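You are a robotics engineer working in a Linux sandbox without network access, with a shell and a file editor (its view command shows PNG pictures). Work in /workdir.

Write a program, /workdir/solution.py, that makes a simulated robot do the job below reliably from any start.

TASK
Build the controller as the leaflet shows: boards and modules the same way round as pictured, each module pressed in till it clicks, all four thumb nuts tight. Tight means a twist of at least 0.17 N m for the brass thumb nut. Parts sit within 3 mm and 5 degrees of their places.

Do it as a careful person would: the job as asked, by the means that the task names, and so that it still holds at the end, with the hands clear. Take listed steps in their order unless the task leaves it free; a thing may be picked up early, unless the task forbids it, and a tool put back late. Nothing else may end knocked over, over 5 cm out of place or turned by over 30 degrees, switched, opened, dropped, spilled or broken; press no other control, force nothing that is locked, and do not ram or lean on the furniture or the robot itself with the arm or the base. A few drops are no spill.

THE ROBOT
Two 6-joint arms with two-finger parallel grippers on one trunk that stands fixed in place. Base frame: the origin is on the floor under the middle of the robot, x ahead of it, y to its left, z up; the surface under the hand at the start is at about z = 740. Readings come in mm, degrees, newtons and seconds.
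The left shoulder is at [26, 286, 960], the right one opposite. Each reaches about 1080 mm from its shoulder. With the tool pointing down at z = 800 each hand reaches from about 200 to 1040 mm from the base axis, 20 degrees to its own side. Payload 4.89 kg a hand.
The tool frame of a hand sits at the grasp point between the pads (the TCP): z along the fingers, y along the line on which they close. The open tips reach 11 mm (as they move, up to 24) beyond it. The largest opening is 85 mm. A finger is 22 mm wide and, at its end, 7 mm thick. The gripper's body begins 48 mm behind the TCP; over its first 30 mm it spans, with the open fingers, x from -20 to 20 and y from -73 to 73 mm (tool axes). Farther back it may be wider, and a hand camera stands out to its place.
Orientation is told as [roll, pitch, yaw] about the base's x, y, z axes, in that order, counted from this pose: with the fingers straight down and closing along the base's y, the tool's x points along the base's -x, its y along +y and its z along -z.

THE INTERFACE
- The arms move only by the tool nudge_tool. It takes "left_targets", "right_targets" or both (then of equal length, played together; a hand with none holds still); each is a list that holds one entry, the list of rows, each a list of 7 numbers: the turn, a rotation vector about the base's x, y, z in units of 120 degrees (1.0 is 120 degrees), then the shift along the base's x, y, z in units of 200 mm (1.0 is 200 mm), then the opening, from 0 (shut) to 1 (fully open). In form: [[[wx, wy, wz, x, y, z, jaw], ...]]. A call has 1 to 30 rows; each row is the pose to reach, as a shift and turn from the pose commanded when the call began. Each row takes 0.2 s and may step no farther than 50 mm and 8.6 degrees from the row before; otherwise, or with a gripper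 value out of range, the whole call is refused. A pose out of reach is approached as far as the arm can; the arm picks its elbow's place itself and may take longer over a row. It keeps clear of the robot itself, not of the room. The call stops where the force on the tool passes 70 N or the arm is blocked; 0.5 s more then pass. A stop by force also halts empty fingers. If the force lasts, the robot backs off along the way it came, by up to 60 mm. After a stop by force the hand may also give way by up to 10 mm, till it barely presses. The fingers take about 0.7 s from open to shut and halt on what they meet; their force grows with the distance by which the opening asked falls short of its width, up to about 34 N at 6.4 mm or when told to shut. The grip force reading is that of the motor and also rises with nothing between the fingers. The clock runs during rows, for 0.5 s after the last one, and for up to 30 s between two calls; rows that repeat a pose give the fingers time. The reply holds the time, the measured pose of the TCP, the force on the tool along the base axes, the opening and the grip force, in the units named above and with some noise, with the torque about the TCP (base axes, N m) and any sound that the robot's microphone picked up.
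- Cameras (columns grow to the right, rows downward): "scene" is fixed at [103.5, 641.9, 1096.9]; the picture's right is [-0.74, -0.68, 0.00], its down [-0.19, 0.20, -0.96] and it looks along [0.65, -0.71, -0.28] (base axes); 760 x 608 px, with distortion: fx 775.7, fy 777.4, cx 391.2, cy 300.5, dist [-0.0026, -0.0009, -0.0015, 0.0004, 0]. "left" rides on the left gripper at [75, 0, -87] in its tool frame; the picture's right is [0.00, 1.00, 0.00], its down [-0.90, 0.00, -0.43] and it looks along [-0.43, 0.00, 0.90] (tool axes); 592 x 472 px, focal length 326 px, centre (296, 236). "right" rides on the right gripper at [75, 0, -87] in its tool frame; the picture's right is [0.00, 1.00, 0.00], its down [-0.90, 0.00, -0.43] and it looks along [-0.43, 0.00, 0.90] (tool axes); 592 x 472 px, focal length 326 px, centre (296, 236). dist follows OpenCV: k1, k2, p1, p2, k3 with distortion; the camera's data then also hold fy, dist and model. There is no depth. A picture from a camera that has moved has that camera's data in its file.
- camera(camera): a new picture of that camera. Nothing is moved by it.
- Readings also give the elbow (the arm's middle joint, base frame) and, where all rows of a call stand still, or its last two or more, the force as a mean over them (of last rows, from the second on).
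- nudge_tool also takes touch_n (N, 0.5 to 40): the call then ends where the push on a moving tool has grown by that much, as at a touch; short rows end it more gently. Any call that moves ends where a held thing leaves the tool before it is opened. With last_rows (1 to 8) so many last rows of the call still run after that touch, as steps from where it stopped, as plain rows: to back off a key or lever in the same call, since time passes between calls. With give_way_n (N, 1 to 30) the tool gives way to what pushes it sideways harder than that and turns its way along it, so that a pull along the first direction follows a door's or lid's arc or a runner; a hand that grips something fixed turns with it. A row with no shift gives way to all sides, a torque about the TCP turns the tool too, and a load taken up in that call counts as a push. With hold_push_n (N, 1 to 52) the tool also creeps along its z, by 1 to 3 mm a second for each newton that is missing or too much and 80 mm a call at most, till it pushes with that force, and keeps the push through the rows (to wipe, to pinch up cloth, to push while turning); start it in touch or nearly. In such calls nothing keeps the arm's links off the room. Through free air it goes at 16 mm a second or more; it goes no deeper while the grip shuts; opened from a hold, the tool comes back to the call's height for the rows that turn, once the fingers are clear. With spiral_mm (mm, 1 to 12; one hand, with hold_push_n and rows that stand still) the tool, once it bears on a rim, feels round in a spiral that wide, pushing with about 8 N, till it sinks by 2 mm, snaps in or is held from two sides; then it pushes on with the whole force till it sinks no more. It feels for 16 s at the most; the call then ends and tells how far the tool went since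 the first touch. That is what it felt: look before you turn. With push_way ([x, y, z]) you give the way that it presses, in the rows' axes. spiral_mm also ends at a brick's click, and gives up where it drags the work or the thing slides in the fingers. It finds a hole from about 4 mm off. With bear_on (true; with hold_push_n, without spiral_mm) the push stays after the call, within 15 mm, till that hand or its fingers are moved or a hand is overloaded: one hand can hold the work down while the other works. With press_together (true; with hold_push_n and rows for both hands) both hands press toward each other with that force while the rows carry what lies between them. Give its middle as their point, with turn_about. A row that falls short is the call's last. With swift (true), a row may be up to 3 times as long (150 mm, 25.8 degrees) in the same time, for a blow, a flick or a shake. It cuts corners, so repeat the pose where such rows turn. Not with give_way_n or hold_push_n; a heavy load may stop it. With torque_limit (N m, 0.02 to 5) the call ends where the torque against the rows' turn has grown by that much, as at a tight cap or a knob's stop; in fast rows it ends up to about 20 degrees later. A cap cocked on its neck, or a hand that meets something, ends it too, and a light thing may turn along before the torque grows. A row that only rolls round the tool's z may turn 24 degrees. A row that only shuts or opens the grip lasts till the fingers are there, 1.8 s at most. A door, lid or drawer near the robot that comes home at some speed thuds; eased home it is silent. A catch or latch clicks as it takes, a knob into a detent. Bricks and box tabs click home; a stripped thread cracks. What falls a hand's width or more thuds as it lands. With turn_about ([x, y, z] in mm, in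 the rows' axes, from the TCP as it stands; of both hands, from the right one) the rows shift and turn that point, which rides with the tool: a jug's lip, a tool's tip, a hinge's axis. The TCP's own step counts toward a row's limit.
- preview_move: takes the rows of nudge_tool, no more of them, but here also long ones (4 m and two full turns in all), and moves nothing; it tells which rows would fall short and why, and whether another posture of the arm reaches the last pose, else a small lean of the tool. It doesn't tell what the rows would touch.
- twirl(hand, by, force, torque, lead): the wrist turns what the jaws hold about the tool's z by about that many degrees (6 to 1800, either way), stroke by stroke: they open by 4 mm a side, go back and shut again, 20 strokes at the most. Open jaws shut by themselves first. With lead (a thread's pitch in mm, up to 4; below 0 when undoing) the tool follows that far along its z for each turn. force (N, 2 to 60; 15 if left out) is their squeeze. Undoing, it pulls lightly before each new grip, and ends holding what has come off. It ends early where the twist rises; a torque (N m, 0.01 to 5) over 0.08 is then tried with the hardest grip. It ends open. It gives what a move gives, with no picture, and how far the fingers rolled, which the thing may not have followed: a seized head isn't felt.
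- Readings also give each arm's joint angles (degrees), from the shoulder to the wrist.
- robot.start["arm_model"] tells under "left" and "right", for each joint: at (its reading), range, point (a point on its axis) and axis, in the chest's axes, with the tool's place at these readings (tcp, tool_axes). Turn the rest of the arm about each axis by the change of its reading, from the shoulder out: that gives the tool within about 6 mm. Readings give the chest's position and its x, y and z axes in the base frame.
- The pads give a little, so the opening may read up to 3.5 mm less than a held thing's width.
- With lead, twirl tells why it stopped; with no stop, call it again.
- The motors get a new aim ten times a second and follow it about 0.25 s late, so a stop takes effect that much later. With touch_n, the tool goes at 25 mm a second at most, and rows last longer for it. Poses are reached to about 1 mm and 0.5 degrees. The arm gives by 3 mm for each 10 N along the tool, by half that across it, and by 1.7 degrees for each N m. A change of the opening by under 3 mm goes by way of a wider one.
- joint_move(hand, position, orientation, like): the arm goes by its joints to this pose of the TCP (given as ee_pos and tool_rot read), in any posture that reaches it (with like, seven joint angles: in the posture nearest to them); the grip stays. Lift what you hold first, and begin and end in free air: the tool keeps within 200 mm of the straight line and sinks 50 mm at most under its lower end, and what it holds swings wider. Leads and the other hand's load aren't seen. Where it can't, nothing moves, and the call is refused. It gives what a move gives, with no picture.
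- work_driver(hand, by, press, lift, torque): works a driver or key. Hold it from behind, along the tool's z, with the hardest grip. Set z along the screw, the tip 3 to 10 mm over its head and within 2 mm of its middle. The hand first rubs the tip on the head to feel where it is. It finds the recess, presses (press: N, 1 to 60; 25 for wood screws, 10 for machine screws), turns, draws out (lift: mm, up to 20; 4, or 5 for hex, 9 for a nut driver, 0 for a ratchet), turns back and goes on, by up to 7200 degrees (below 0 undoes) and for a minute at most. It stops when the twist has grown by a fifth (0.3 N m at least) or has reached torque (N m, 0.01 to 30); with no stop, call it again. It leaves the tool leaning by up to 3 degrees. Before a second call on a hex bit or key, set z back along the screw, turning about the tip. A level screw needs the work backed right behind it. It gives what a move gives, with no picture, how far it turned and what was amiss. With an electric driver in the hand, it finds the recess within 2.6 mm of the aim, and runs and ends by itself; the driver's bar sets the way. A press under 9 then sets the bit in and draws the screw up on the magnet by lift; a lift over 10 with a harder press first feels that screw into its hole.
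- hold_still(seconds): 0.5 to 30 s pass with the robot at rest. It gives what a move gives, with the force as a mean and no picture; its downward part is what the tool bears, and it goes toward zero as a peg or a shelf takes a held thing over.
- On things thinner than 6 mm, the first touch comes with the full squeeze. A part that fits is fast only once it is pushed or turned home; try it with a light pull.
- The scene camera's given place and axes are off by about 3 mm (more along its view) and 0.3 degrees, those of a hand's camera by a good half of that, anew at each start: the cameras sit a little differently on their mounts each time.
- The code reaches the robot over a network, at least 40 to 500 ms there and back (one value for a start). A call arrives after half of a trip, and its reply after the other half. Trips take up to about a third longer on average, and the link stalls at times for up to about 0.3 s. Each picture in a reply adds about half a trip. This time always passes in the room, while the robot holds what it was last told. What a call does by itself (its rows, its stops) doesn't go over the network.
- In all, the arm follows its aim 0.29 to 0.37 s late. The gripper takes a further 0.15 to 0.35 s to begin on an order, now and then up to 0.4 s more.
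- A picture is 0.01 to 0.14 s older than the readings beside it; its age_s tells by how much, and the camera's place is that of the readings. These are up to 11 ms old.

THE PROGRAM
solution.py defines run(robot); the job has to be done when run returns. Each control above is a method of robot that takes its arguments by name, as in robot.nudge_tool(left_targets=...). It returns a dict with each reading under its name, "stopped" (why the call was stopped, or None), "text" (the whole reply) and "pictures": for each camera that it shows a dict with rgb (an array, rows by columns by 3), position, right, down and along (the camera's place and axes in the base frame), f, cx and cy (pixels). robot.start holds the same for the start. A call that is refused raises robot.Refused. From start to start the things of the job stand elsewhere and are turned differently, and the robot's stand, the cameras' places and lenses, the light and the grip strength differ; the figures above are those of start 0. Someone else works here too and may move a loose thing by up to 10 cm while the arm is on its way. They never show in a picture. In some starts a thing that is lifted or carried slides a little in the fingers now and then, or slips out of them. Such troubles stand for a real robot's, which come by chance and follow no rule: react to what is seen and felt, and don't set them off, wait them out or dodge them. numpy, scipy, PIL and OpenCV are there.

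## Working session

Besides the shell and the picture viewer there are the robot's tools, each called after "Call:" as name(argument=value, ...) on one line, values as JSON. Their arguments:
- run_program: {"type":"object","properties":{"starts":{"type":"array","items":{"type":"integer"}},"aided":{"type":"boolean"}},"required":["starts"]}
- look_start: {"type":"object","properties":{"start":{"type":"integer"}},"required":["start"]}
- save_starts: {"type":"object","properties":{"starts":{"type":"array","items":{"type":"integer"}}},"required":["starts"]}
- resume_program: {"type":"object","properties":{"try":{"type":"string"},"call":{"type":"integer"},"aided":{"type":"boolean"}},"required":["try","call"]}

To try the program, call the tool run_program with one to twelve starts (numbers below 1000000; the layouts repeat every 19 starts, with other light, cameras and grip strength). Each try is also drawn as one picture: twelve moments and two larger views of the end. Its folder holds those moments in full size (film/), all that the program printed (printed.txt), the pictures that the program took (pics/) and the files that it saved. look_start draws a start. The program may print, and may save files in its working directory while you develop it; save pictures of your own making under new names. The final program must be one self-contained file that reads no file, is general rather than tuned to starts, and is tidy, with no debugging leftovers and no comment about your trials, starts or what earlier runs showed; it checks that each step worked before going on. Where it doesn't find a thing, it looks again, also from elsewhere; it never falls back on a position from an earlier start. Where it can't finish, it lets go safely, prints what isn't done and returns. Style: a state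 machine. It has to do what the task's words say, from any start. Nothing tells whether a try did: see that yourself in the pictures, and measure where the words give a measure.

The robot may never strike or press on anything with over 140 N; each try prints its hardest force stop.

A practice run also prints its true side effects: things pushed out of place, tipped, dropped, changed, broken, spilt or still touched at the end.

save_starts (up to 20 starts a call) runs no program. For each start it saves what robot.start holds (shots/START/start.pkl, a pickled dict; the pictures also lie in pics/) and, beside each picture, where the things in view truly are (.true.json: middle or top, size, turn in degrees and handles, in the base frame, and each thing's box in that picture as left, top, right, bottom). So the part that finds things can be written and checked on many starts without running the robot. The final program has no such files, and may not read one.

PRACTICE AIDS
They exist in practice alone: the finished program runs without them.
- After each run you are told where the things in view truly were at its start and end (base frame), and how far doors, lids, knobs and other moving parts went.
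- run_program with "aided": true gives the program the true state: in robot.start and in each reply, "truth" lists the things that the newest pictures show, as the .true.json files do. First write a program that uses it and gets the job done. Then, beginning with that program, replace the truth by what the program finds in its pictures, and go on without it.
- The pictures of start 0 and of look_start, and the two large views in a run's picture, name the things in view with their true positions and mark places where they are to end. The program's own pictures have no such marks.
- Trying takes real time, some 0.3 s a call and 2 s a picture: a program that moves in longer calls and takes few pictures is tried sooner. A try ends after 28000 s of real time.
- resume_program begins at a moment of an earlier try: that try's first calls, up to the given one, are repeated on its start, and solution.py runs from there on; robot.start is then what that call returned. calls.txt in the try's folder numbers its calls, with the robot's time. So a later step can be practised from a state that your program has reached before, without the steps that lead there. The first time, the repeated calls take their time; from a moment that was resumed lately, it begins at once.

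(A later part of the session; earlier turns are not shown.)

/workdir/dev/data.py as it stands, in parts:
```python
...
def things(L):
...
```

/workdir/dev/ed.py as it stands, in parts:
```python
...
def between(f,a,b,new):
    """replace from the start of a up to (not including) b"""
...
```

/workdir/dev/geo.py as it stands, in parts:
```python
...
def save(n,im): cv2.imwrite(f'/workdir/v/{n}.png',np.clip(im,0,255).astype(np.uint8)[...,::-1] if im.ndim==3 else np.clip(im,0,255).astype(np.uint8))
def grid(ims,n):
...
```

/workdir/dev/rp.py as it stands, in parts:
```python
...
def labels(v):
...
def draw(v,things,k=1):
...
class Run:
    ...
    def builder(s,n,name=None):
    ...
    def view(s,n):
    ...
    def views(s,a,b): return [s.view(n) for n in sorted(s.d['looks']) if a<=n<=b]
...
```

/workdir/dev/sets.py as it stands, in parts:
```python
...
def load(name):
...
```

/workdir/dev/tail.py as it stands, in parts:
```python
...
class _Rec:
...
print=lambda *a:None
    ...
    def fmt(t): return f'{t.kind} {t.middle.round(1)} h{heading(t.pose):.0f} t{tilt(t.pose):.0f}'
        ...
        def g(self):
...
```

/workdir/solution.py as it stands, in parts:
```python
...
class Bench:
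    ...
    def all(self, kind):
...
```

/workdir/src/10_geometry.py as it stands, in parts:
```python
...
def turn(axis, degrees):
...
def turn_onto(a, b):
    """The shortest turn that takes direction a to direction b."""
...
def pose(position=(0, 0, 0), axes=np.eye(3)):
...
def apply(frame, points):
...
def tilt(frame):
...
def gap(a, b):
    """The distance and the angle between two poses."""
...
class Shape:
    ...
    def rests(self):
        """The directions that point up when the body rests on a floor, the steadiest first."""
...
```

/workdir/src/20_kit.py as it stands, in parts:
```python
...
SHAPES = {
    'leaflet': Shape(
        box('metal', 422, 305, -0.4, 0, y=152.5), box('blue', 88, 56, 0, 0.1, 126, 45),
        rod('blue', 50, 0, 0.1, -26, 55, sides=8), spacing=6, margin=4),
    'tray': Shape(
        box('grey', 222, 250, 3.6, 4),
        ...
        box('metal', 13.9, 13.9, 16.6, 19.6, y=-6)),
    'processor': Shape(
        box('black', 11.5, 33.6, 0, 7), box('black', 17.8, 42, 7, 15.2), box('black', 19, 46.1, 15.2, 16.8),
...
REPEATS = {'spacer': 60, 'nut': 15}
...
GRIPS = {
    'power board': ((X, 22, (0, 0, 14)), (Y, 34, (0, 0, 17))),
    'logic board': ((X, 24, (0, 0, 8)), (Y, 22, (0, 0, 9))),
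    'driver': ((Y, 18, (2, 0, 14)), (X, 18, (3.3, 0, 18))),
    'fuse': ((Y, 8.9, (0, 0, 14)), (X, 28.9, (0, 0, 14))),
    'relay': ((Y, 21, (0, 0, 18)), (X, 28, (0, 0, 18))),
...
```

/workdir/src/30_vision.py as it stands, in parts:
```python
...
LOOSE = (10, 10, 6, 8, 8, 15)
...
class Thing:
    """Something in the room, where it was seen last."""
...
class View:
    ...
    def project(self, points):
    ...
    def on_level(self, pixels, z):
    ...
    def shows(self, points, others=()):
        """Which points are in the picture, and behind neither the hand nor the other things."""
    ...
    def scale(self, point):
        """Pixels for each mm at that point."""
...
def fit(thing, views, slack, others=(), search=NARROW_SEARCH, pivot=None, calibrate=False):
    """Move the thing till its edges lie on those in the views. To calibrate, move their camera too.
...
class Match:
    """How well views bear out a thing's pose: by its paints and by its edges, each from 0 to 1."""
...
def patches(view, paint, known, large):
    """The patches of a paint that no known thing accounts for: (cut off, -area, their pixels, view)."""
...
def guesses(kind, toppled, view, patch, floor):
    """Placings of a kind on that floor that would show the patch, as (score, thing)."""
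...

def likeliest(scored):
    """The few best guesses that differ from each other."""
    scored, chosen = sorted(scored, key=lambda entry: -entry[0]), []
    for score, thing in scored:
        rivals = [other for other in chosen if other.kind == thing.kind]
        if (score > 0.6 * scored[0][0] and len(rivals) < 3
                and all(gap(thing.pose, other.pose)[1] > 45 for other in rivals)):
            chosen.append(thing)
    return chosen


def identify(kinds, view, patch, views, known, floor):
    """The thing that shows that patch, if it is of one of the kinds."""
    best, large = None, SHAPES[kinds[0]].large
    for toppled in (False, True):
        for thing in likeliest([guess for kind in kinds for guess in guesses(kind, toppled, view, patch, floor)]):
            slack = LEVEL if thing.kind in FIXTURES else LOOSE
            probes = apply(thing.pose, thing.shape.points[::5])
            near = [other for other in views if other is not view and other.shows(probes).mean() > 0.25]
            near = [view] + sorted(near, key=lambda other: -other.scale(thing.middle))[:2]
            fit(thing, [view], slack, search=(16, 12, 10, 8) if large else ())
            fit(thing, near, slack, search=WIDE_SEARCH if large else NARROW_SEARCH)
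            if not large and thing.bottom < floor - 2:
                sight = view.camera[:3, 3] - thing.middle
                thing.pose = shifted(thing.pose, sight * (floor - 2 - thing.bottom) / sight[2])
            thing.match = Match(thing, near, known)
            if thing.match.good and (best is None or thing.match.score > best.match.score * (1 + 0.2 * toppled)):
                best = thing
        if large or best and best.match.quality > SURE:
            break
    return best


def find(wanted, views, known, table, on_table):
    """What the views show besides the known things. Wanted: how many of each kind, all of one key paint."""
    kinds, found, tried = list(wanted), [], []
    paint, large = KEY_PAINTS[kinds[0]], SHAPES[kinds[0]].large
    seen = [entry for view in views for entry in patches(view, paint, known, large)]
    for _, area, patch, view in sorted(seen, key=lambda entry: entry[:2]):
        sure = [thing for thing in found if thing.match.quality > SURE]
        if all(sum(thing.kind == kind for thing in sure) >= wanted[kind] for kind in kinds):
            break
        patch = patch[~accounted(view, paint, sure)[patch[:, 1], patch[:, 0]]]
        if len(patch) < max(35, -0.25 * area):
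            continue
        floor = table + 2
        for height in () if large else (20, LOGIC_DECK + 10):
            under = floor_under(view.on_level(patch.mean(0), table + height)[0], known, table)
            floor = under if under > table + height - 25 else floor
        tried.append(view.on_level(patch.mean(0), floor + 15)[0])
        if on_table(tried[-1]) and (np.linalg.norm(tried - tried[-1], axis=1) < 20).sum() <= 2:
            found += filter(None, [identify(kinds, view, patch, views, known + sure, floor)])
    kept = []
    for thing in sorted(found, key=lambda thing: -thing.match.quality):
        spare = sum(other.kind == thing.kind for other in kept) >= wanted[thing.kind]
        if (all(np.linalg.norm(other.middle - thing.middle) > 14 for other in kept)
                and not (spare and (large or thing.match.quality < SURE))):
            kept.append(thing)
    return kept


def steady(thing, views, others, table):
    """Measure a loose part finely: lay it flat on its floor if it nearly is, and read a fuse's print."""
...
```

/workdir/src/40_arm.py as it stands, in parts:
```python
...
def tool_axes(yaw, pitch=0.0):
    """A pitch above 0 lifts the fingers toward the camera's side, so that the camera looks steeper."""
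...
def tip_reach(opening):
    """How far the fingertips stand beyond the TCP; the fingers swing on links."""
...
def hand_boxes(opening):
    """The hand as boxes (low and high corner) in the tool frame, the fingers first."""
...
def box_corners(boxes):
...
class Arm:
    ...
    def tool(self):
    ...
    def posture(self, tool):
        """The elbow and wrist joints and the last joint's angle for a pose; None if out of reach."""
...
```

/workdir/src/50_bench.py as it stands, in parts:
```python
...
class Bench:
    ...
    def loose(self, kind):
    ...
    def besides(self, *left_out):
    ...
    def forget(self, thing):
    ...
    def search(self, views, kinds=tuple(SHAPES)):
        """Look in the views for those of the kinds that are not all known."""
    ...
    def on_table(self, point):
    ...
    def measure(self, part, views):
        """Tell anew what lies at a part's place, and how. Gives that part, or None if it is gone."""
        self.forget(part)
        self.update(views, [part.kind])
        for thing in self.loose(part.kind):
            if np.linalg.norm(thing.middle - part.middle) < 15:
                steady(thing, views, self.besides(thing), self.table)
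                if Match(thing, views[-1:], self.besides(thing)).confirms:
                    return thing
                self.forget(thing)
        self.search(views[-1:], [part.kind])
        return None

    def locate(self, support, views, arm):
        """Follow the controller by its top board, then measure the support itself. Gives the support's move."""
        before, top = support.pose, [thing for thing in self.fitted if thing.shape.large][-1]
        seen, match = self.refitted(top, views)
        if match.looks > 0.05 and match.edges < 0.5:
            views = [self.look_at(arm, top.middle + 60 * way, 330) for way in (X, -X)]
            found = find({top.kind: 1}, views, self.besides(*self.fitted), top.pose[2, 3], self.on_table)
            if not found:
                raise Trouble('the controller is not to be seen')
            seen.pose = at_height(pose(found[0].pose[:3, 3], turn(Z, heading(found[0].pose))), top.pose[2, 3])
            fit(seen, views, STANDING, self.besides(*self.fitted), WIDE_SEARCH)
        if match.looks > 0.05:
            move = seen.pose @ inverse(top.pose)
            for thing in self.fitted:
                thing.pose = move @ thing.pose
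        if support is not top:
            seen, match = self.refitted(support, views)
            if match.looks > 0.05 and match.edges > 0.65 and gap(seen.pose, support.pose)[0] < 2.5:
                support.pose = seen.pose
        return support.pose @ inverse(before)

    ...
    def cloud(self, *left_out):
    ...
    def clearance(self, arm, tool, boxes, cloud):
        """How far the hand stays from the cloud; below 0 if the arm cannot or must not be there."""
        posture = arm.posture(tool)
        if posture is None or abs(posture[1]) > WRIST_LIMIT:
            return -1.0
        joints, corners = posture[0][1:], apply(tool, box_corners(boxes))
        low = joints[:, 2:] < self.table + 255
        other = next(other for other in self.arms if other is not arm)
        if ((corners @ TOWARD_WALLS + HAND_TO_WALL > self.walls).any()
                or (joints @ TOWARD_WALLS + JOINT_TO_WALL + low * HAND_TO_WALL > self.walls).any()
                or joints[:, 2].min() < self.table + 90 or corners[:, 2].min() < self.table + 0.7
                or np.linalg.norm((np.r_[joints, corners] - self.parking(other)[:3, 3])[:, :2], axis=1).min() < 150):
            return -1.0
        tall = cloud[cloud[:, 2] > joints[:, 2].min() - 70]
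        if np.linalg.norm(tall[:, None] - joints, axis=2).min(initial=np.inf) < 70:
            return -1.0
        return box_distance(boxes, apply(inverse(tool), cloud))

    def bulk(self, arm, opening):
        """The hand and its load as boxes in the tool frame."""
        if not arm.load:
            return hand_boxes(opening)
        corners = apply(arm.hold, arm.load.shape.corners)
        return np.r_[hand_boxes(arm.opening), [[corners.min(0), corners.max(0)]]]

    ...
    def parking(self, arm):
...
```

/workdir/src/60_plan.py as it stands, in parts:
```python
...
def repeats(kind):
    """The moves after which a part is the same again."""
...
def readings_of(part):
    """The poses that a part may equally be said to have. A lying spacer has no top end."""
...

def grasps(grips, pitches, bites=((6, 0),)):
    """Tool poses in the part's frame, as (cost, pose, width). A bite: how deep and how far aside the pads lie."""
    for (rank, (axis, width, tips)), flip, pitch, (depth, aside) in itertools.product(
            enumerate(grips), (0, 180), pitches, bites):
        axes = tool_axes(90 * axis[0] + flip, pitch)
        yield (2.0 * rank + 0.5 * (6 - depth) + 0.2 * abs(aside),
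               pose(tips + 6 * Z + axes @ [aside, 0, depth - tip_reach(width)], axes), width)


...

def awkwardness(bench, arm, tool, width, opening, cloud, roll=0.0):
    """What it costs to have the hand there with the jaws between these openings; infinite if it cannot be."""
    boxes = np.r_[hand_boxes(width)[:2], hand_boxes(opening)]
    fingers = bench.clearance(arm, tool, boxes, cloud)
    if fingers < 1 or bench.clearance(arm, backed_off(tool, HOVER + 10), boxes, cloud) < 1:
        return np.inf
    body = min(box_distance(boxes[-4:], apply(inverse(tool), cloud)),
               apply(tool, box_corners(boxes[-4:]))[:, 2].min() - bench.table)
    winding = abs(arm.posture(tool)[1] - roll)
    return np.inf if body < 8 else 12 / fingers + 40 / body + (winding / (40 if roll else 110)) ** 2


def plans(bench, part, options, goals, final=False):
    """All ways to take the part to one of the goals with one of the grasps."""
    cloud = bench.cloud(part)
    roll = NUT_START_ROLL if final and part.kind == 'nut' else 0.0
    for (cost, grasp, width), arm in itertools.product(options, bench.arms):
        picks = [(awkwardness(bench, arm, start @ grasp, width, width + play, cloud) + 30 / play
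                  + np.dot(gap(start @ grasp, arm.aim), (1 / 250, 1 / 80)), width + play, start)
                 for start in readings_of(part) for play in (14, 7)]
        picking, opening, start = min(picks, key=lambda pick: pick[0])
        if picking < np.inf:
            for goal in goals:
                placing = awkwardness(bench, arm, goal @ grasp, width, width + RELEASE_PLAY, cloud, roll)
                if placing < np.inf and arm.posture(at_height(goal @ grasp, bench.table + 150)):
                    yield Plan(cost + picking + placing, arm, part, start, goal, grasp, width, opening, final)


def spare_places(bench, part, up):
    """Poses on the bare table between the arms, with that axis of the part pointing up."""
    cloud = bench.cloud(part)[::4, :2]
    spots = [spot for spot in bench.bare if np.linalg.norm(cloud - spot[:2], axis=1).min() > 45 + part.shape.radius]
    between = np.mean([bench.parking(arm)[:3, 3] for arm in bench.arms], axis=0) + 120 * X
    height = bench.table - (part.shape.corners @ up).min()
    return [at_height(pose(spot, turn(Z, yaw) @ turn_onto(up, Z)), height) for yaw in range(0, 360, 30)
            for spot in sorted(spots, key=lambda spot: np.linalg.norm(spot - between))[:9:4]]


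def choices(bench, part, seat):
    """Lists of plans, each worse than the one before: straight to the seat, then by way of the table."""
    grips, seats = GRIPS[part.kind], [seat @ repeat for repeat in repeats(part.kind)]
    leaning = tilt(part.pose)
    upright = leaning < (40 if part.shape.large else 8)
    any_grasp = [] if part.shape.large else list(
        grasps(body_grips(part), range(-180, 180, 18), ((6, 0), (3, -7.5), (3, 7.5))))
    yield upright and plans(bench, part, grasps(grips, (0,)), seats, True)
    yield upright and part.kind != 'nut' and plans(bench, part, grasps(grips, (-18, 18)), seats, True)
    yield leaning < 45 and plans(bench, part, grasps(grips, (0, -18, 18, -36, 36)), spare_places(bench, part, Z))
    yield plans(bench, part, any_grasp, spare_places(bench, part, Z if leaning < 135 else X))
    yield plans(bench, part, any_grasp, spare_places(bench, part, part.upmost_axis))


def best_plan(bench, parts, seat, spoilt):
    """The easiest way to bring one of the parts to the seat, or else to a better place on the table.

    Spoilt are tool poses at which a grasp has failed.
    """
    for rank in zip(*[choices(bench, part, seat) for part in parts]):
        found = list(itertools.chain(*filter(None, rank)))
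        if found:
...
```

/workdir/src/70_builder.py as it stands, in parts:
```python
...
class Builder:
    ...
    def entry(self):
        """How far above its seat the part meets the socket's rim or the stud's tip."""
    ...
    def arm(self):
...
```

```bash
cd /workdir && export OMP_NUM_THREADS=1 && cat > /tmp/t.py <<'E'
from dev.sets import *
V,known,table,T=load('L17');t=find({'processor':1},V,known,table,lambda p:True)[0];steady(t,V,known,table);print(fmt(t),t.pose[:3,:3].round(2))
ims=[];P=t.middle
def show(v,t):
    u=v.project(t.middle).astype(int).clip(51,v.size-51);w=np.s_[u[1]-50:u[1]+50,u[0]-50:u[0]+50];W=np.s_[(u[1]-50)*2:(u[1]+50)*2,(u[0]-50)*2:(u[0]+50)*2]
    ims.append(np.vstack([draw(v,[t],2)[W],cv2.resize(labels(v)[w].astype(np.uint8),None,fx=2,fy=2,interpolation=0)]));print(getattr(v,'n',''),fm(Match(t,[v],known)))
r=Run('012_start17');r.builder(100)
V2,known,table,T=load('012_start17')
ns=[n for n in sorted(r.d['looks'])][-60:];V3=[v for v in map(r.view,ns) if v.shows(P[None])[0] and v.scale(P)>1.3]
for v in [v for v in V+V2 if v.shows(P[None])[0]]+V3[:8]: show(v,t)
save('a',grid(ims,7))
for v in V2:
    for c,a,p,_ in patches(v,'black',known,False):
        if np.linalg.norm(v.on_level(p.mean(0),750)[0]-P)<40:
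            G=sorted(guesses('processor',True,v,p,742),key=lambda g:-g[0]);print(v.n,c,a,[(round(s),np.round(gap(g.pose,t.pose)).tolist()) for s,g in G[:12]])
E
python /tmp/t.py
```

```text
processor [ 828.8 -190.   749.1] h-10 t86 [[ 0.07  0.18  0.98]
 [-0.01  0.98 -0.18]
 [-1.    0.    0.07]]
 (0.88,0.78,looks 1.00,q 0.62,s 235,True)
 (0.70,0.54,looks 1.00,q 0.19,s 192,False)
 (1.00,0.58,looks 0.76,q 0.27,s 242,True)
40 (0.69,0.69,looks 1.00,q 0.43,s 178,True)
42 (0.62,0.80,looks 1.00,q 0.45,s 177,True)
53 (0.48,0.70,looks 0.98,q 0.17,s 98,False)
1818 (0.71,0.27,looks 1.00,q 0.10,s 88,False)
1820 (0.66,0.19,looks 1.00,q 0.06,s 59,False)
1901 (0.15,0.00,looks 0.61,q 0.00,s -1,False)
1907 (0.15,0.06,looks 0.92,q 0.01,s -15,False)
1911 (0.15,0.00,looks 1.00,q 0.00,s -0,False)
1913 (0.15,0.00,looks 1.00,q 0.00,s -0,False)
40 False -1205 [(310, [14.0, 176.0]), (299, [17.0, 175.0]), (296, [21.0, 171.0]), (293, [14.0, 60.0]), (292, [21.0, 171.0]), (287, [14.0, 176.0]), (285, [17.0, 94.0]), (282, [16.0, 171.0]), (272, [21.0, 130.0]), (268, [21.0, 130.0]), (265, [14.0, 60.0]), (257, [17.0, 95.0])]
42 False -1783 [(436, [15.0, 176.0]), (408, [23.0, 171.0]), (397, [15.0, 176.0]), (396, [18.0, 175.0]), (395, [15.0, 60.0]), (391, [17.0, 171.0]), (384, [22.0, 171.0]), (383, [17.0, 172.0]), (378, [21.0, 170.0]), (372, [18.0, 172.0]), (372, [17.0, 94.0]), (371, [18.0, 150.0])]
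44 True -1116 [(224, [37.0, 130.0]), (214, [37.0, 171.0]), (210, [38.0, 154.0]), (209, [37.0, 94.0]), (205, [40.0, 60.0]), (201, [35.0, 135.0]), (200, [27.0, 89.0]), (200, [36.0, 131.0]), (197, [40.0, 176.0]), (197, [34.0, 139.0]), (196, [33.0, 152.0]), (196, [30.0, 76.0])]
53 False -89 [(73, [18.0, 131.0]), (71, [19.0, 130.0]), (64, [20.0, 76.0]), (64, [17.0, 103.0]), (63, [18.0, 154.0]), (63, [22.0, 120.0]), (62, [22.0, 111.0]), (62, [19.0, 172.0]), (62, [23.0, 152.0]), (61, [18.0, 137.0]), (61, [12.0, 178.0]), (61, [22.0, 135.0])]
```

View /workdir/v/a.png

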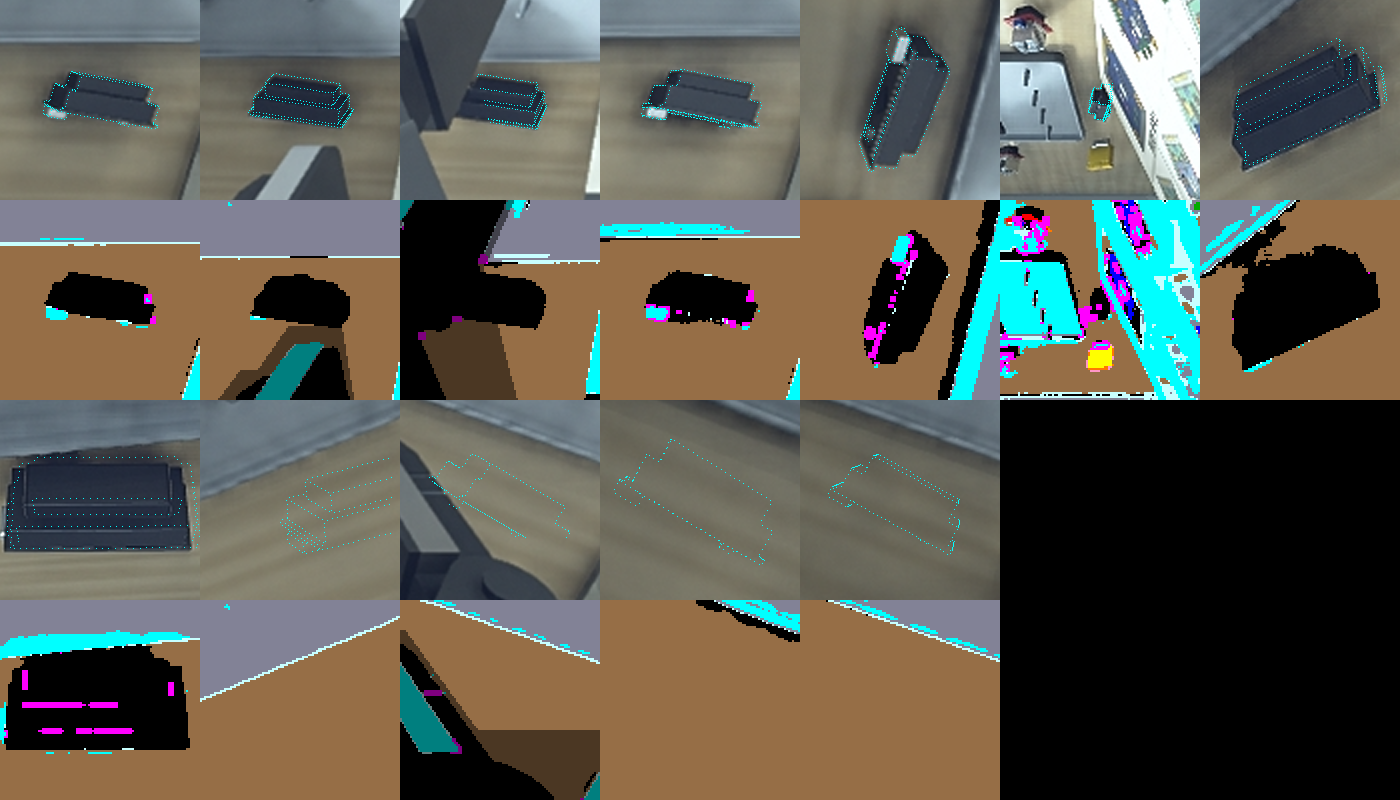

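```bash
cd /workdir && export OMP_NUM_THREADS=1 && cat > /tmp/e.py <<'E'
from dev.ed import *
between('30','def likeliest(scored):','def identify','''def likeliest(scored):
    """For each kind and way of resting, the few best guesses that differ from each other."""
    scored, chosen = sorted(scored, key=lambda entry: -entry[0]), []
    for score, thing in scored:
        rivals = [other for other in chosen
                  if other.kind == thing.kind and np.allclose(other.pose[2, :3], thing.pose[2, :3])]
        if (score > 0.55 * scored[0][0] and len(rivals) < (3 if tilt(thing.pose) < 1 or thing.shape.large else 2)
                and all(gap(thing.pose, other.pose)[1] > 45 for other in rivals)):
            chosen.append(thing)
    return chosen


''')
sub('30','''        if on_table(tried[-1]) and (np''','''        if paint == 'black' and not 250 < len(patch) / view.scale(tried[-1]) ** 2 < 5000:
            tried.pop()
        elif on_table(tried[-1]) and (np''')
E
python /tmp/e.py; time python -m dev.tproc L17 011_start17 012_start17 011_start4 012_start8 011_start8 drop0 L18
```

```text
L17 t87 1s n1 [*2mm y12 t85 0.88,0.67,l2.2 q0.59]
011_start17 t87 20s n28 [1mm y-24 t86 0.63,0.61,l2.3 q0.38] [*1mm y-1 t86 0.63,0.64,l2.3 q0.40]
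012_start17 t87 22s n30 [1mm y-33 t86 0.63,0.57,l2.2 q0.36] [*3mm y8 t86 0.64,0.60,l2.3 q0.38]
011_start4 t0 2s n3 [546mm [839. 257. 755.] t173 0.92,0.64,l2.0 q0.32] [*1mm y0 t1 0.83,0.85,l2.0 q0.70]
012_start8 t0 19s n25 [*2mm y0 t2 0.69,0.50,l2.5 q0.35] [227mm [893. -80. 751.] t64 0.74,0.45,l1.0 q0.29]
011_start8 t0 17s n22 [2mm y0 t1 0.76,0.69,l2.6 q0.52] [*2mm y-0 t2 0.72,0.75,l2.6 q0.54] [234mm [895. -73. 750.] t62 0.69,0.50,l1.0 q0.30]
drop0 t62 1s n1 [*1mm y-3 t65 0.83,0.75,l1.8 q0.62]
L18 t0 8s n13 [*1mm y0 t2 0.66,0.73,l2.7 q0.48]
real	0m53.629s
user	1m36.361s
sys	0m0.632s
```

```bash
cd /workdir && export OMP_NUM_THREADS=1 && cat > /tmp/t.py <<'E'
from dev.sets import *
ims=[]
for name,P in (('011_start4',[839,257,755]),('012_start8',[893,-80,751]),('012_start8',[757,-262,754])):
    V,known,table,T=load(name);P=np.array(P,float)
    for v in sorted([v for v in V if v.shows(P[None])[0]],key=lambda v:-v.scale(P))[:3]:
        u=v.project(P).astype(int).clip(71,v.size-71);w=np.s_[u[1]-70:u[1]+70,u[0]-70:u[0]+70];ims.append(np.vstack([v.raw[w],labels(v)[w]]))
save('a',grid(ims,9))
E
python /tmp/t.py
```

```text
(no output)
```

View /workdir/v/a.png

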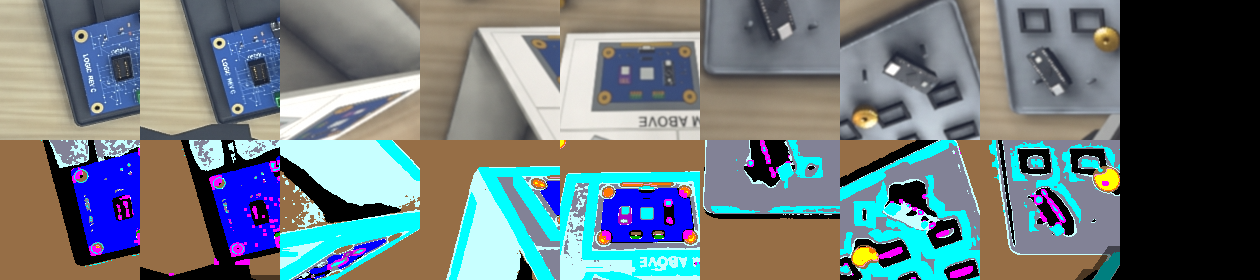

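```bash
cd /workdir && export OMP_NUM_THREADS=1 && cat > /tmp/e.py <<'E'
from dev.ed import *
between('30',"        tried.append(view.on_level(patch.mean(0), floor + 15)[0])","    kept = []","""        place = view.on_level(patch.mean(0), floor + 15)[0]
        shadow = paint == 'black' and not 250 < len(patch) / view.scale(place) ** 2 < 5000
        if on_table(place) and not shadow and sum(np.linalg.norm(other - place) < 20 for other in tried) < 2:
            tried.append(place)
            found += filter(None, [identify(kinds, view, patch, views, known + sure, floor)])
""")
between('50',"        for thing in self.loose(part.kind):\n            if np.linalg","    def locate","""        anew = [thing for thing in self.loose(part.kind) if np.linalg.norm(thing.middle - part.middle) < 15]
        if anew:
            part = anew[0]
        else:
            fit(part, views, LOOSE, self.things)
            self.things.append(part)
        steady(part, views, self.besides(part), self.table)
        if Match(part, views[-1:], self.besides(part)).confirms:
            return part
        self.forget(part)
        self.search(views[-1:], [part.kind])
        return None

""")
sub('50',"""                or np.linalg.norm((np.r_[joints, corners] - self.parking(other)[:3, 3])[:, :2], axis=1).min() < 150):
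            return -1.0
""","""                or corners[:, 0].min() < TRUNK_FRONT - 50 or self.elbow_room(arm, tool, joints) < 0):
            return -1.0
""")
sub('50',"""        other = next(other for other in self.arms if other is not arm)
""","")
sub('50',"""    def bulk(self, arm, opening):""","""    def elbow_room(self, arm, tool, joints):
        \"\"\"How much farther than it must the arm stays from where the other hand waits.\"\"\"
        other = next(other for other in self.arms if other is not arm)
        return np.linalg.norm((np.r_[joints, [tool[:3, 3]]] - self.parking(other)[:3, 3])[:, :2], axis=1).min() - 180

    def bulk(self, arm, opening):""")
between('60','def grasps(grips','def awkwardness','''def grasps(grips, pitches):
    """Tool poses in the frame of an upright part, as (cost, pose, width)."""
    for (rank, (axis, width, tips)), flip, pitch in itertools.product(enumerate(grips), (0, 180), pitches):
        axes = tool_axes(90 * axis[0] + flip, pitch)
        yield 2.0 * rank, pose(tips + 6 * Z + axes[:, 2] * (6 - tip_reach(width)), axes), width


def turning_grasps(shape, ups):
    """Grasps that cover the most of a part's sides, and keep off the table with any of these directions up."""
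    ups = np.array(ups)
    for axis, flip, pitch in itertools.product((X, Y), (0, 180), range(-180, 180, 9)):
        axes = tool_axes(90 * axis[0] + flip, pitch)
        aside, across, along = (ups @ axes).T
        if along.max() > -0.5 or np.abs(across).max() > 0.3:
            continue
        points = shape.points @ axes
        width, centre = np.ptp(points[:, 1]), shape.middle @ axes[:, 1]
        shifts = shape.middle @ axes[:, 0] + np.arange(-20, 20, 0.5)
        floors = (shape.corners @ ups.T).min(0) + 11 * np.abs(aside) + (width / 2 + 14) * np.abs(across) + 1.8
        depths = ((floors - shifts[:, None] * aside - centre * across) / along).min(1).clip(None, points[:, 2].min() + 28)
        covered = (np.abs(points[:, 0] - shifts[:, None]) < 10) & (points[:, 2] < depths[:, None] - 1)
        shares = np.min([covered[:, side * (points[:, 1] - centre) > width / 2 - 0.8].mean(1) for side in (-1, 1)], 0)
        best = (shares + 0.01 * depths).argmax()
        if shares[best] > 0.15:
            yield 10 * (1 - shares[best]), pose(axes @ [shifts[best], centre, depths[best] - tip_reach(width)], axes), width


''')
sub('60',"""    winding = abs(arm.posture(tool)[1] - roll)
    return np.inf if body < 8 else 12 / fingers + 40 / body + (winding / (40 if roll else 110)) ** 2""",
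"""    joints, winding = arm.posture(tool)
    if body < 8 or bench.elbow_room(arm, tool, joints[1:]) < 20:
        return np.inf
    return 12 / fingers + 40 / body + ((winding - roll) / (40 if roll else 110)) ** 2""")
between('60','def choices(','def best_plan','''def turnings(bench, part, ups):
    """All ways to set the part down on the bare table with one of these directions up."""
    for up in ups:
        for start in readings_of(part):
            yield from plans(bench, part, [start], turning_grasps(part.shape, (start[2, :3], up)),
                             spare_places(bench, part, up))


def choices(bench, part, seat):
    """Lists of plans, each worse than the one before: straight to the seat, then by way of the table."""
    grips, starts, leaning = GRIPS[part.kind], readings_of(part), tilt(part.pose)
    seats = [seat @ repeat for repeat in repeats(part.kind)]
    upright, small = leaning < (40 if part.shape.large else 8), not part.shape.large
    yield upright and plans(bench, part, starts, grasps(grips, (0,)), seats, True)
    yield upright and part.kind != 'nut' and plans(bench, part, starts, grasps(grips, (-18, 18)), seats, True)
    yield leaning < 45 and plans(bench, part, starts, grasps(grips, (0, -18, 18, -36, 36)), spare_places(bench, part, Z))
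    yield small and turnings(bench, part, [Z])
    yield small and turnings(bench, part, [up for up in part.shape.rests if abs(up[2]) < 0.55][:4])
    yield small and turnings(bench, part, [part.nearest_rest])


''')
sub('60','def plans(bench, part, options, goals, final=False):\n    """All ways to take the part to one of the goals with one of the grasps."""',
 'def plans(bench, part, starts, options, goals, final=False):\n    """All ways to take the part, lying at any of the starts, to one of the goals with one of the grasps."""')
sub('60','for start in readings_of(part) for play','for start in starts for play')
sub('60','with that axis of the part','with that direction of the part')
E
python /tmp/e.py; cat > /tmp/t.py <<'E'
from dev.rp import *
r=Run('012_start0');b=r.builder(552,'look_nearby');B=b.bench
print([fmt(t) for t in B.things if t not in B.fitted])
def show(t,seat):
    t0=time.time();p=best_plan(B,[t],seat,[])
    if p is None: return 'NONE'
    return f'{p.arm.side[0]} c{p.cost:.0f} w{p.width:.0f} lean {180-tilt(p.pick):.0f}>{180-tilt(p.goal@p.grasp):.0f} to t{tilt(p.goal):.0f} f{int(p.final)} {time.time()-t0:.0f}s'
for kind in ('processor','radio','plug','driver','fuse','relay','spacer','nut'):
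    out=[]
    for up in SHAPES[kind].rests[:3 if kind in REPEATS else 7]:
        if up[2]>.9: continue
        t=Thing(kind,pose([520,40,0],turn(Z,70)@turn_onto(up,Z)));t.pose[2,3]+=B.table-t.bottom;B.things.append(t)
        out.append(f't{tilt(t.pose):.0f}: '+show(t,b.seat));B.forget(t)
    print(kind,' | '.join(out),flush=True)
E
time python /tmp/t.py
```

```text
['leaflet [925.5  31.8 877.1] h-90 t60', 'tray [ 680.  -199.1  751.4] h-90 t0', 'plug [791.7 115.2 752.7] h31 t1', 'plug [797.5   3.1 752.6] h-169 t1']
processor t86: r c12 w47 lean 41>45 to t0 f0 1s | t86: l c11 w47 lean 49>49 to t86 f0 4s | t66: l c9 w47 lean 30>36 to t0 f0 1s | t66: l c9 w47 lean 51>51 to t66 f0 5s | t177: l c12 w19 lean 3>3 to t177 f0 1s | t145: l c14 w47 lean 1>58 to t86 f0 3s
radio t180: l c10 w22 lean 0>0 to t180 f0 2s | t75: l c15 w34 lean 21>54 to t0 f0 0s | t75: l c10 w34 lean 39>36 to t0 f0 1s | t171: l c11 w22 lean 0>0 to t171 f0 3s | t143: l c13 w34 lean 35>33 to t75 f0 2s | t143: l c16 w34 lean 17>51 to t75 f0 1s
plug t90: l c10 w21 lean 0>0 to t90 f0 4s | t90: l c13 w21 lean 36>54 to t0 f0 1s | t90: l c14 w13 lean 36>54 to t0 f0 1s | t90: l c13 w13 lean 36>36 to t90 f0 4s | t165: l c13 w21 lean 39>36 to t90 f0 2s
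driver t102: l c8 w32 lean 6>6 to t102 f0 4s | t102: r c18 w32 lean 57>45 to t0 f0 0s | t60: l c10 w32 lean 42>18 to t0 f0 2s | t60: l c14 w32 lean 15>45 to t0 f0 1s | t180: l c9 w32 lean 27>51 to t102 f0 1s | t105: l c10 w24 lean 30>30 to t105 f0 3s
fuse t89: l c11 w29 lean 1>1 to t89 f0 3s | t89: l c14 w29 lean 35>54 to t0 f0 1s | t180: l c17 w9 lean 36>56 to t88 f0 1s | t88: l c13 w9 lean 47>47 to t88 f0 3s | t88: l c13 w9 lean 34>54 to t0 f0 1s
relay t90: l c11 w28 lean 0>0 to t90 f0 3s | t90: l c13 w28 lean 36>54 to t0 f0 1s | t90: l c13 w21 lean 45>45 to t90 f0 3s | t90: l c15 w21 lean 36>54 to t0 f0 1s | t175: l c13 w28 lean 36>54 to t90 f0 2s
spacer t90: l c13 w13 lean 0>0 to t90 f0 3s | t90: l c12 w13 lean 0>0 to t90 f0 7s | t90: l c16 w13 lean 0>0 to t90 f0 3s
nut t180: l c10 w23 lean 0>0 to t180 f0 73s | t90: l c9 w23 lean 13>13 to t90 f0 15s
real	2m44.801s
user	2m43.232s
sys	0m1.483s
```

```bash
cd /workdir && export OMP_NUM_THREADS=1 && cat > /tmp/t2.py <<'E'
from dev.rp import *
r=Run('012_start0');b=r.builder(552,'look_nearby');B=b.bench
print([a.shoulder for a in B.arms],[p[:3,3] for p in spare_places(B,Thing('relay',pose()),Z)[:3]])
for kind,up in (('relay',SHAPES['relay'].rests[0]),('spacer',X)):
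    t=Thing(kind,pose([520,40,0],turn(Z,70)@turn_onto(up,Z)));t.pose[2,3]+=B.table-t.bottom;cl=B.cloud();print(kind,up,t.pose[:3,2])
    for st in readings_of(t):
      for c,g,w in turning_grasps(t.shape,(st[2,:3],Z)):
        tool=st@g;bx=np.r_[hand_boxes(w)[:2],hand_boxes(w+7)];lo=lambda T:[round(apply(T,box_corners(x))[:,2].min()-B.table,1) for x in (bx[:-4],bx[-4:])]
        print(round(c,1),round(180-tilt(tool)),lo(tool),lo(spare_places(B,t,Z)[0]@g),[(a.posture(tool) and round(a.posture(tool)[1]),round(B.clearance(a,tool,bx,cl),1)) for a in B.arms])
E
python /tmp/t2.py | sed 's/np.float64//g'
```

```text
[array([ 60. , 419.9, 960.1]), array([  60. , -420.1,  960.1])] [array([530.,   0., 740.]), array([440.,  30., 740.]), array([410.,  30., 740.])]
relay [ 0.  1. -0.] [ 0.94 -0.34 -0.  ]
5.8 54 [(1.8), (-8.2)] [(2.4), (39.7)] [(177, -1.0), (-154, -1.0)]
6.0 45 [(2.2), (13.7)] [(1.8), (32.7)] [(177, -1.0), (-148, (0.0))]
6.0 36 [(1.8), (34.6)] [(1.8), (25.5)] [(176, -1.0), (-143, (0.0))]
6.0 36 [(1.8), (39.0)] [(1.8), (-7.6)] [(-4, (0.0)), (37, (0.0))]
6.0 45 [(2.2), (32.9)] [(1.8), (13.9)] [(-3, (0.0)), (32, (0.0))]
5.8 54 [(1.8), (25.3)] [(2.4), (35.7)] [(-3, (0.0)), (26, (0.0))]
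spacer [1. 0. 0.] [-0.34 -0.94  0.  ]
```

```bash
cd /workdir && export OMP_NUM_THREADS=1 && cat > /tmp/t2.py <<'E'
from dev.rp import *
shape=SHAPES['spacer'];ups=np.array([X,Z]);axes=tool_axes(0,45);print(ups@axes);print(shape.prisms[0].outline.round(1))
axes=tool_axes(0,-45);print(ups@axes)
print(len(list(turning_grasps(shape,ups))))
E
python /tmp/t2.py | sed 's/np.float64//g'
```

```text
[[-0.71  0.   -0.71]
 [ 0.71  0.   -0.71]]
[[ 5.5  3.2]
 [ 0.   6.4]
 [-5.5  3.2]
 [-5.5 -3.2]
 [-0.  -6.4]
 [ 5.5 -3.2]]
[[-0.71  0.    0.71]
 [-0.71  0.   -0.71]]
0
```

```bash
cd /workdir && export OMP_NUM_THREADS=1 && cat > /tmp/t2.py <<'E'
import pickle,glob,collections,re
C=collections.Counter()
for f in glob.glob('runs/01[012]*/rec.pkl'):
    for c in pickle.load(open(f,'rb'))['calls']:
        r=c[3];o=tuple(k for k in c[2] if 'targets' not in k and k not in('hand','by','lead'))
        if r.get('stopped') or 'out of reach' in r.get('text','') or r.get('heard'): C[o,re.sub(r'[-\d.]+|left hand|right hand','',str(r.get('stopped')))[:150],str(r.get('heard')),'reach' in r.get('text','')]+=1
for k,v in C.most_common(): print(v,k)
E
python /tmp/t2.py; grep -h "SPIRAL" -A1 runs/01[12]*/trace.txt | cut -c1-200 | head
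```

```text
124 (('touch_n',), "stopped in row  (): the force on the tool changed by as much as was asked; the commanded pose now lies on the row's line, as far along as the tool got", 'None', False)
53 ((), 'None', 'snap', False)
12 (('torque',), 'the twist at the wrist rose to the torque asked for', 'None', False)
9 ((), 'None', 'None', True)
7 (('hold_push_n', 'spiral_mm'), 'stopped in row  (): it sank and bears again, or is held from two sides; the commanded pose is now the measured one', 'None', False)
6 ((), 'stopped in row  (): the held thing left the tool; the commanded pose is now the measured one', 'None', False)
1 ((), 'None', 'pop', False)
1 ((), 'stopped in row  (): the held thing left the tool; the commanded pose is now the measured one', 'thud', False)
1 ((), 'stopped in row  (): the arm was blocked (arm near the other arm); the commanded pose is now the measured one', 'None', True)
      #298 SPIRAL stop=it sank and bears again, or is held from two sides; the comm heard=None F=[-0.8, -0.4, 0.8] w=12.0 at=[625.1, 110.3, 809.3] 
  release #298 t=507 cpu 0.0
--
      #212 SPIRAL stop=it sank and bears again, or is held from two sides; the comm heard=None F=[1.1, -0.7, 0.8] w=12.2 at=[706.9, 104.8, 810.9] 
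  release #212 t=408 cpu 0.0
--
      #240 SPIRAL stop=it sank and bears again, or is held from two sides; the comm heard=None F=[2.3, 0.7, 0.7] w=11.9 at=[709.8, -38.6, 809.3] 
  release #240 t=460 cpu 0.0
--
      #273 SPIRAL stop=it sank and bears again, or is held from two sides; the comm heard=None F=[0.4, -0.4, 1.1] w=12.4 at=[810.7, -32.3, 809.1] 
```

```bash
cd /workdir && export OMP_NUM_THREADS=1 && cat > /tmp/t2.py <<'E'
import pickle,glob,collections,re
for f in glob.glob('runs/01[012]*/rec.pkl'):
    d=pickle.load(open(f,'rb'))
    for c in d['calls']:
        r=c[3]
        if 'reach' in r.get('text','') or r.get('heard')=='pop':
            s='left' if 'left_targets' in c[2] else 'right'
            print(f[5:16],c[0],[x[1] for x in d['snaps'] if x[0]<c[0]][-1],s,r[s+'_ee_pos'],r[s+'_tool_rot'],r.get('heard'),[l[:210] for l in r['text'].split('\n') if 'reach' in l])
E
python /tmp/t2.py
```

```text
011_start3/ 200 carry right [606.3, -14.8, 902.7] [-0.3, 0.0, 90.4] pop []
012_start8/ 575 approach right [155.2, 171.6, 852.7] [-0.2, 13.9, 9.4] None ['right hand out of reach, approached as far as the arm can: row 11 (row 11: the arm would meet the other arm; short by 23.0 mm and 1.0 degrees)']
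012_start8/ 592 approach right [156.7, 129.6, 949.5] [6.7, -7.3, 47.7] None ['right hand out of reach, approached as far as the arm can: row 13 (row 13: the arm would meet the other arm; short by 46.0 mm and 4.0 degrees)']
012_start8/ 593 approach right [143.1, 160.7, 941.5] [6.7, -7.9, 50.7] None ['right hand out of reach, approached as far as the arm can: row 1 (row 1: the arm would meet the other arm; short by 12.0 mm and 1.0 degrees)']
012_start8/ 594 approach right [143.0, 160.5, 941.6] [6.8, -8.0, 50.6] None ['right hand out of reach, approached as far as the arm can: row 1 (row 1: the arm would meet the other arm; short by 41.0 mm and 4.0 degrees)']
012_start8/ 595 approach right [143.0, 160.5, 941.6] [6.8, -8.0, 50.6] None ['right hand out of reach, approached as far as the arm can: row 1 (row 1: the arm would meet the other arm; short by 43.0 mm and 4.0 degrees)']
012_start8/ 596 approach right [143.0, 160.5, 941.6] [6.8, -8.0, 50.6] None ['right hand out of reach, approached as far as the arm can: row 1 (row 1: the arm would meet the other arm; short by 45.0 mm and 4.0 degrees)']
012_start8/ 597 approach right [143.0, 160.5, 941.6] [6.8, -8.0, 50.6] None ['right hand out of reach, approached as far as the arm can: row 1 (row 1: the arm would meet the other arm; short by 43.0 mm and 4.0 degrees)']
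012_start8/ 598 approach right [143.0, 160.5, 941.5] [6.8, -8.0, 50.6] None ['right hand out of reach, approached as far as the arm can: row 1 (row 1: the arm would meet the other arm; short by 48.0 mm and 4.0 degrees)']
012_start8/ 599 approach right [143.0, 160.5, 941.6] [6.8, -8.0, 50.6] None ['right hand out of reach, approached as far as the arm can: row 1 (row 1: the arm would meet the other arm; short by 45.0 mm and 4.0 degrees)']
012_start8/ 600 approach right [143.0, 160.5, 941.6] [6.8, -8.0, 50.6] None ['right hand out of reach, approached as far as the arm can: row 1 (row 1: the arm would meet the other arm; short by 44.0 mm and 4.0 degrees)']
```

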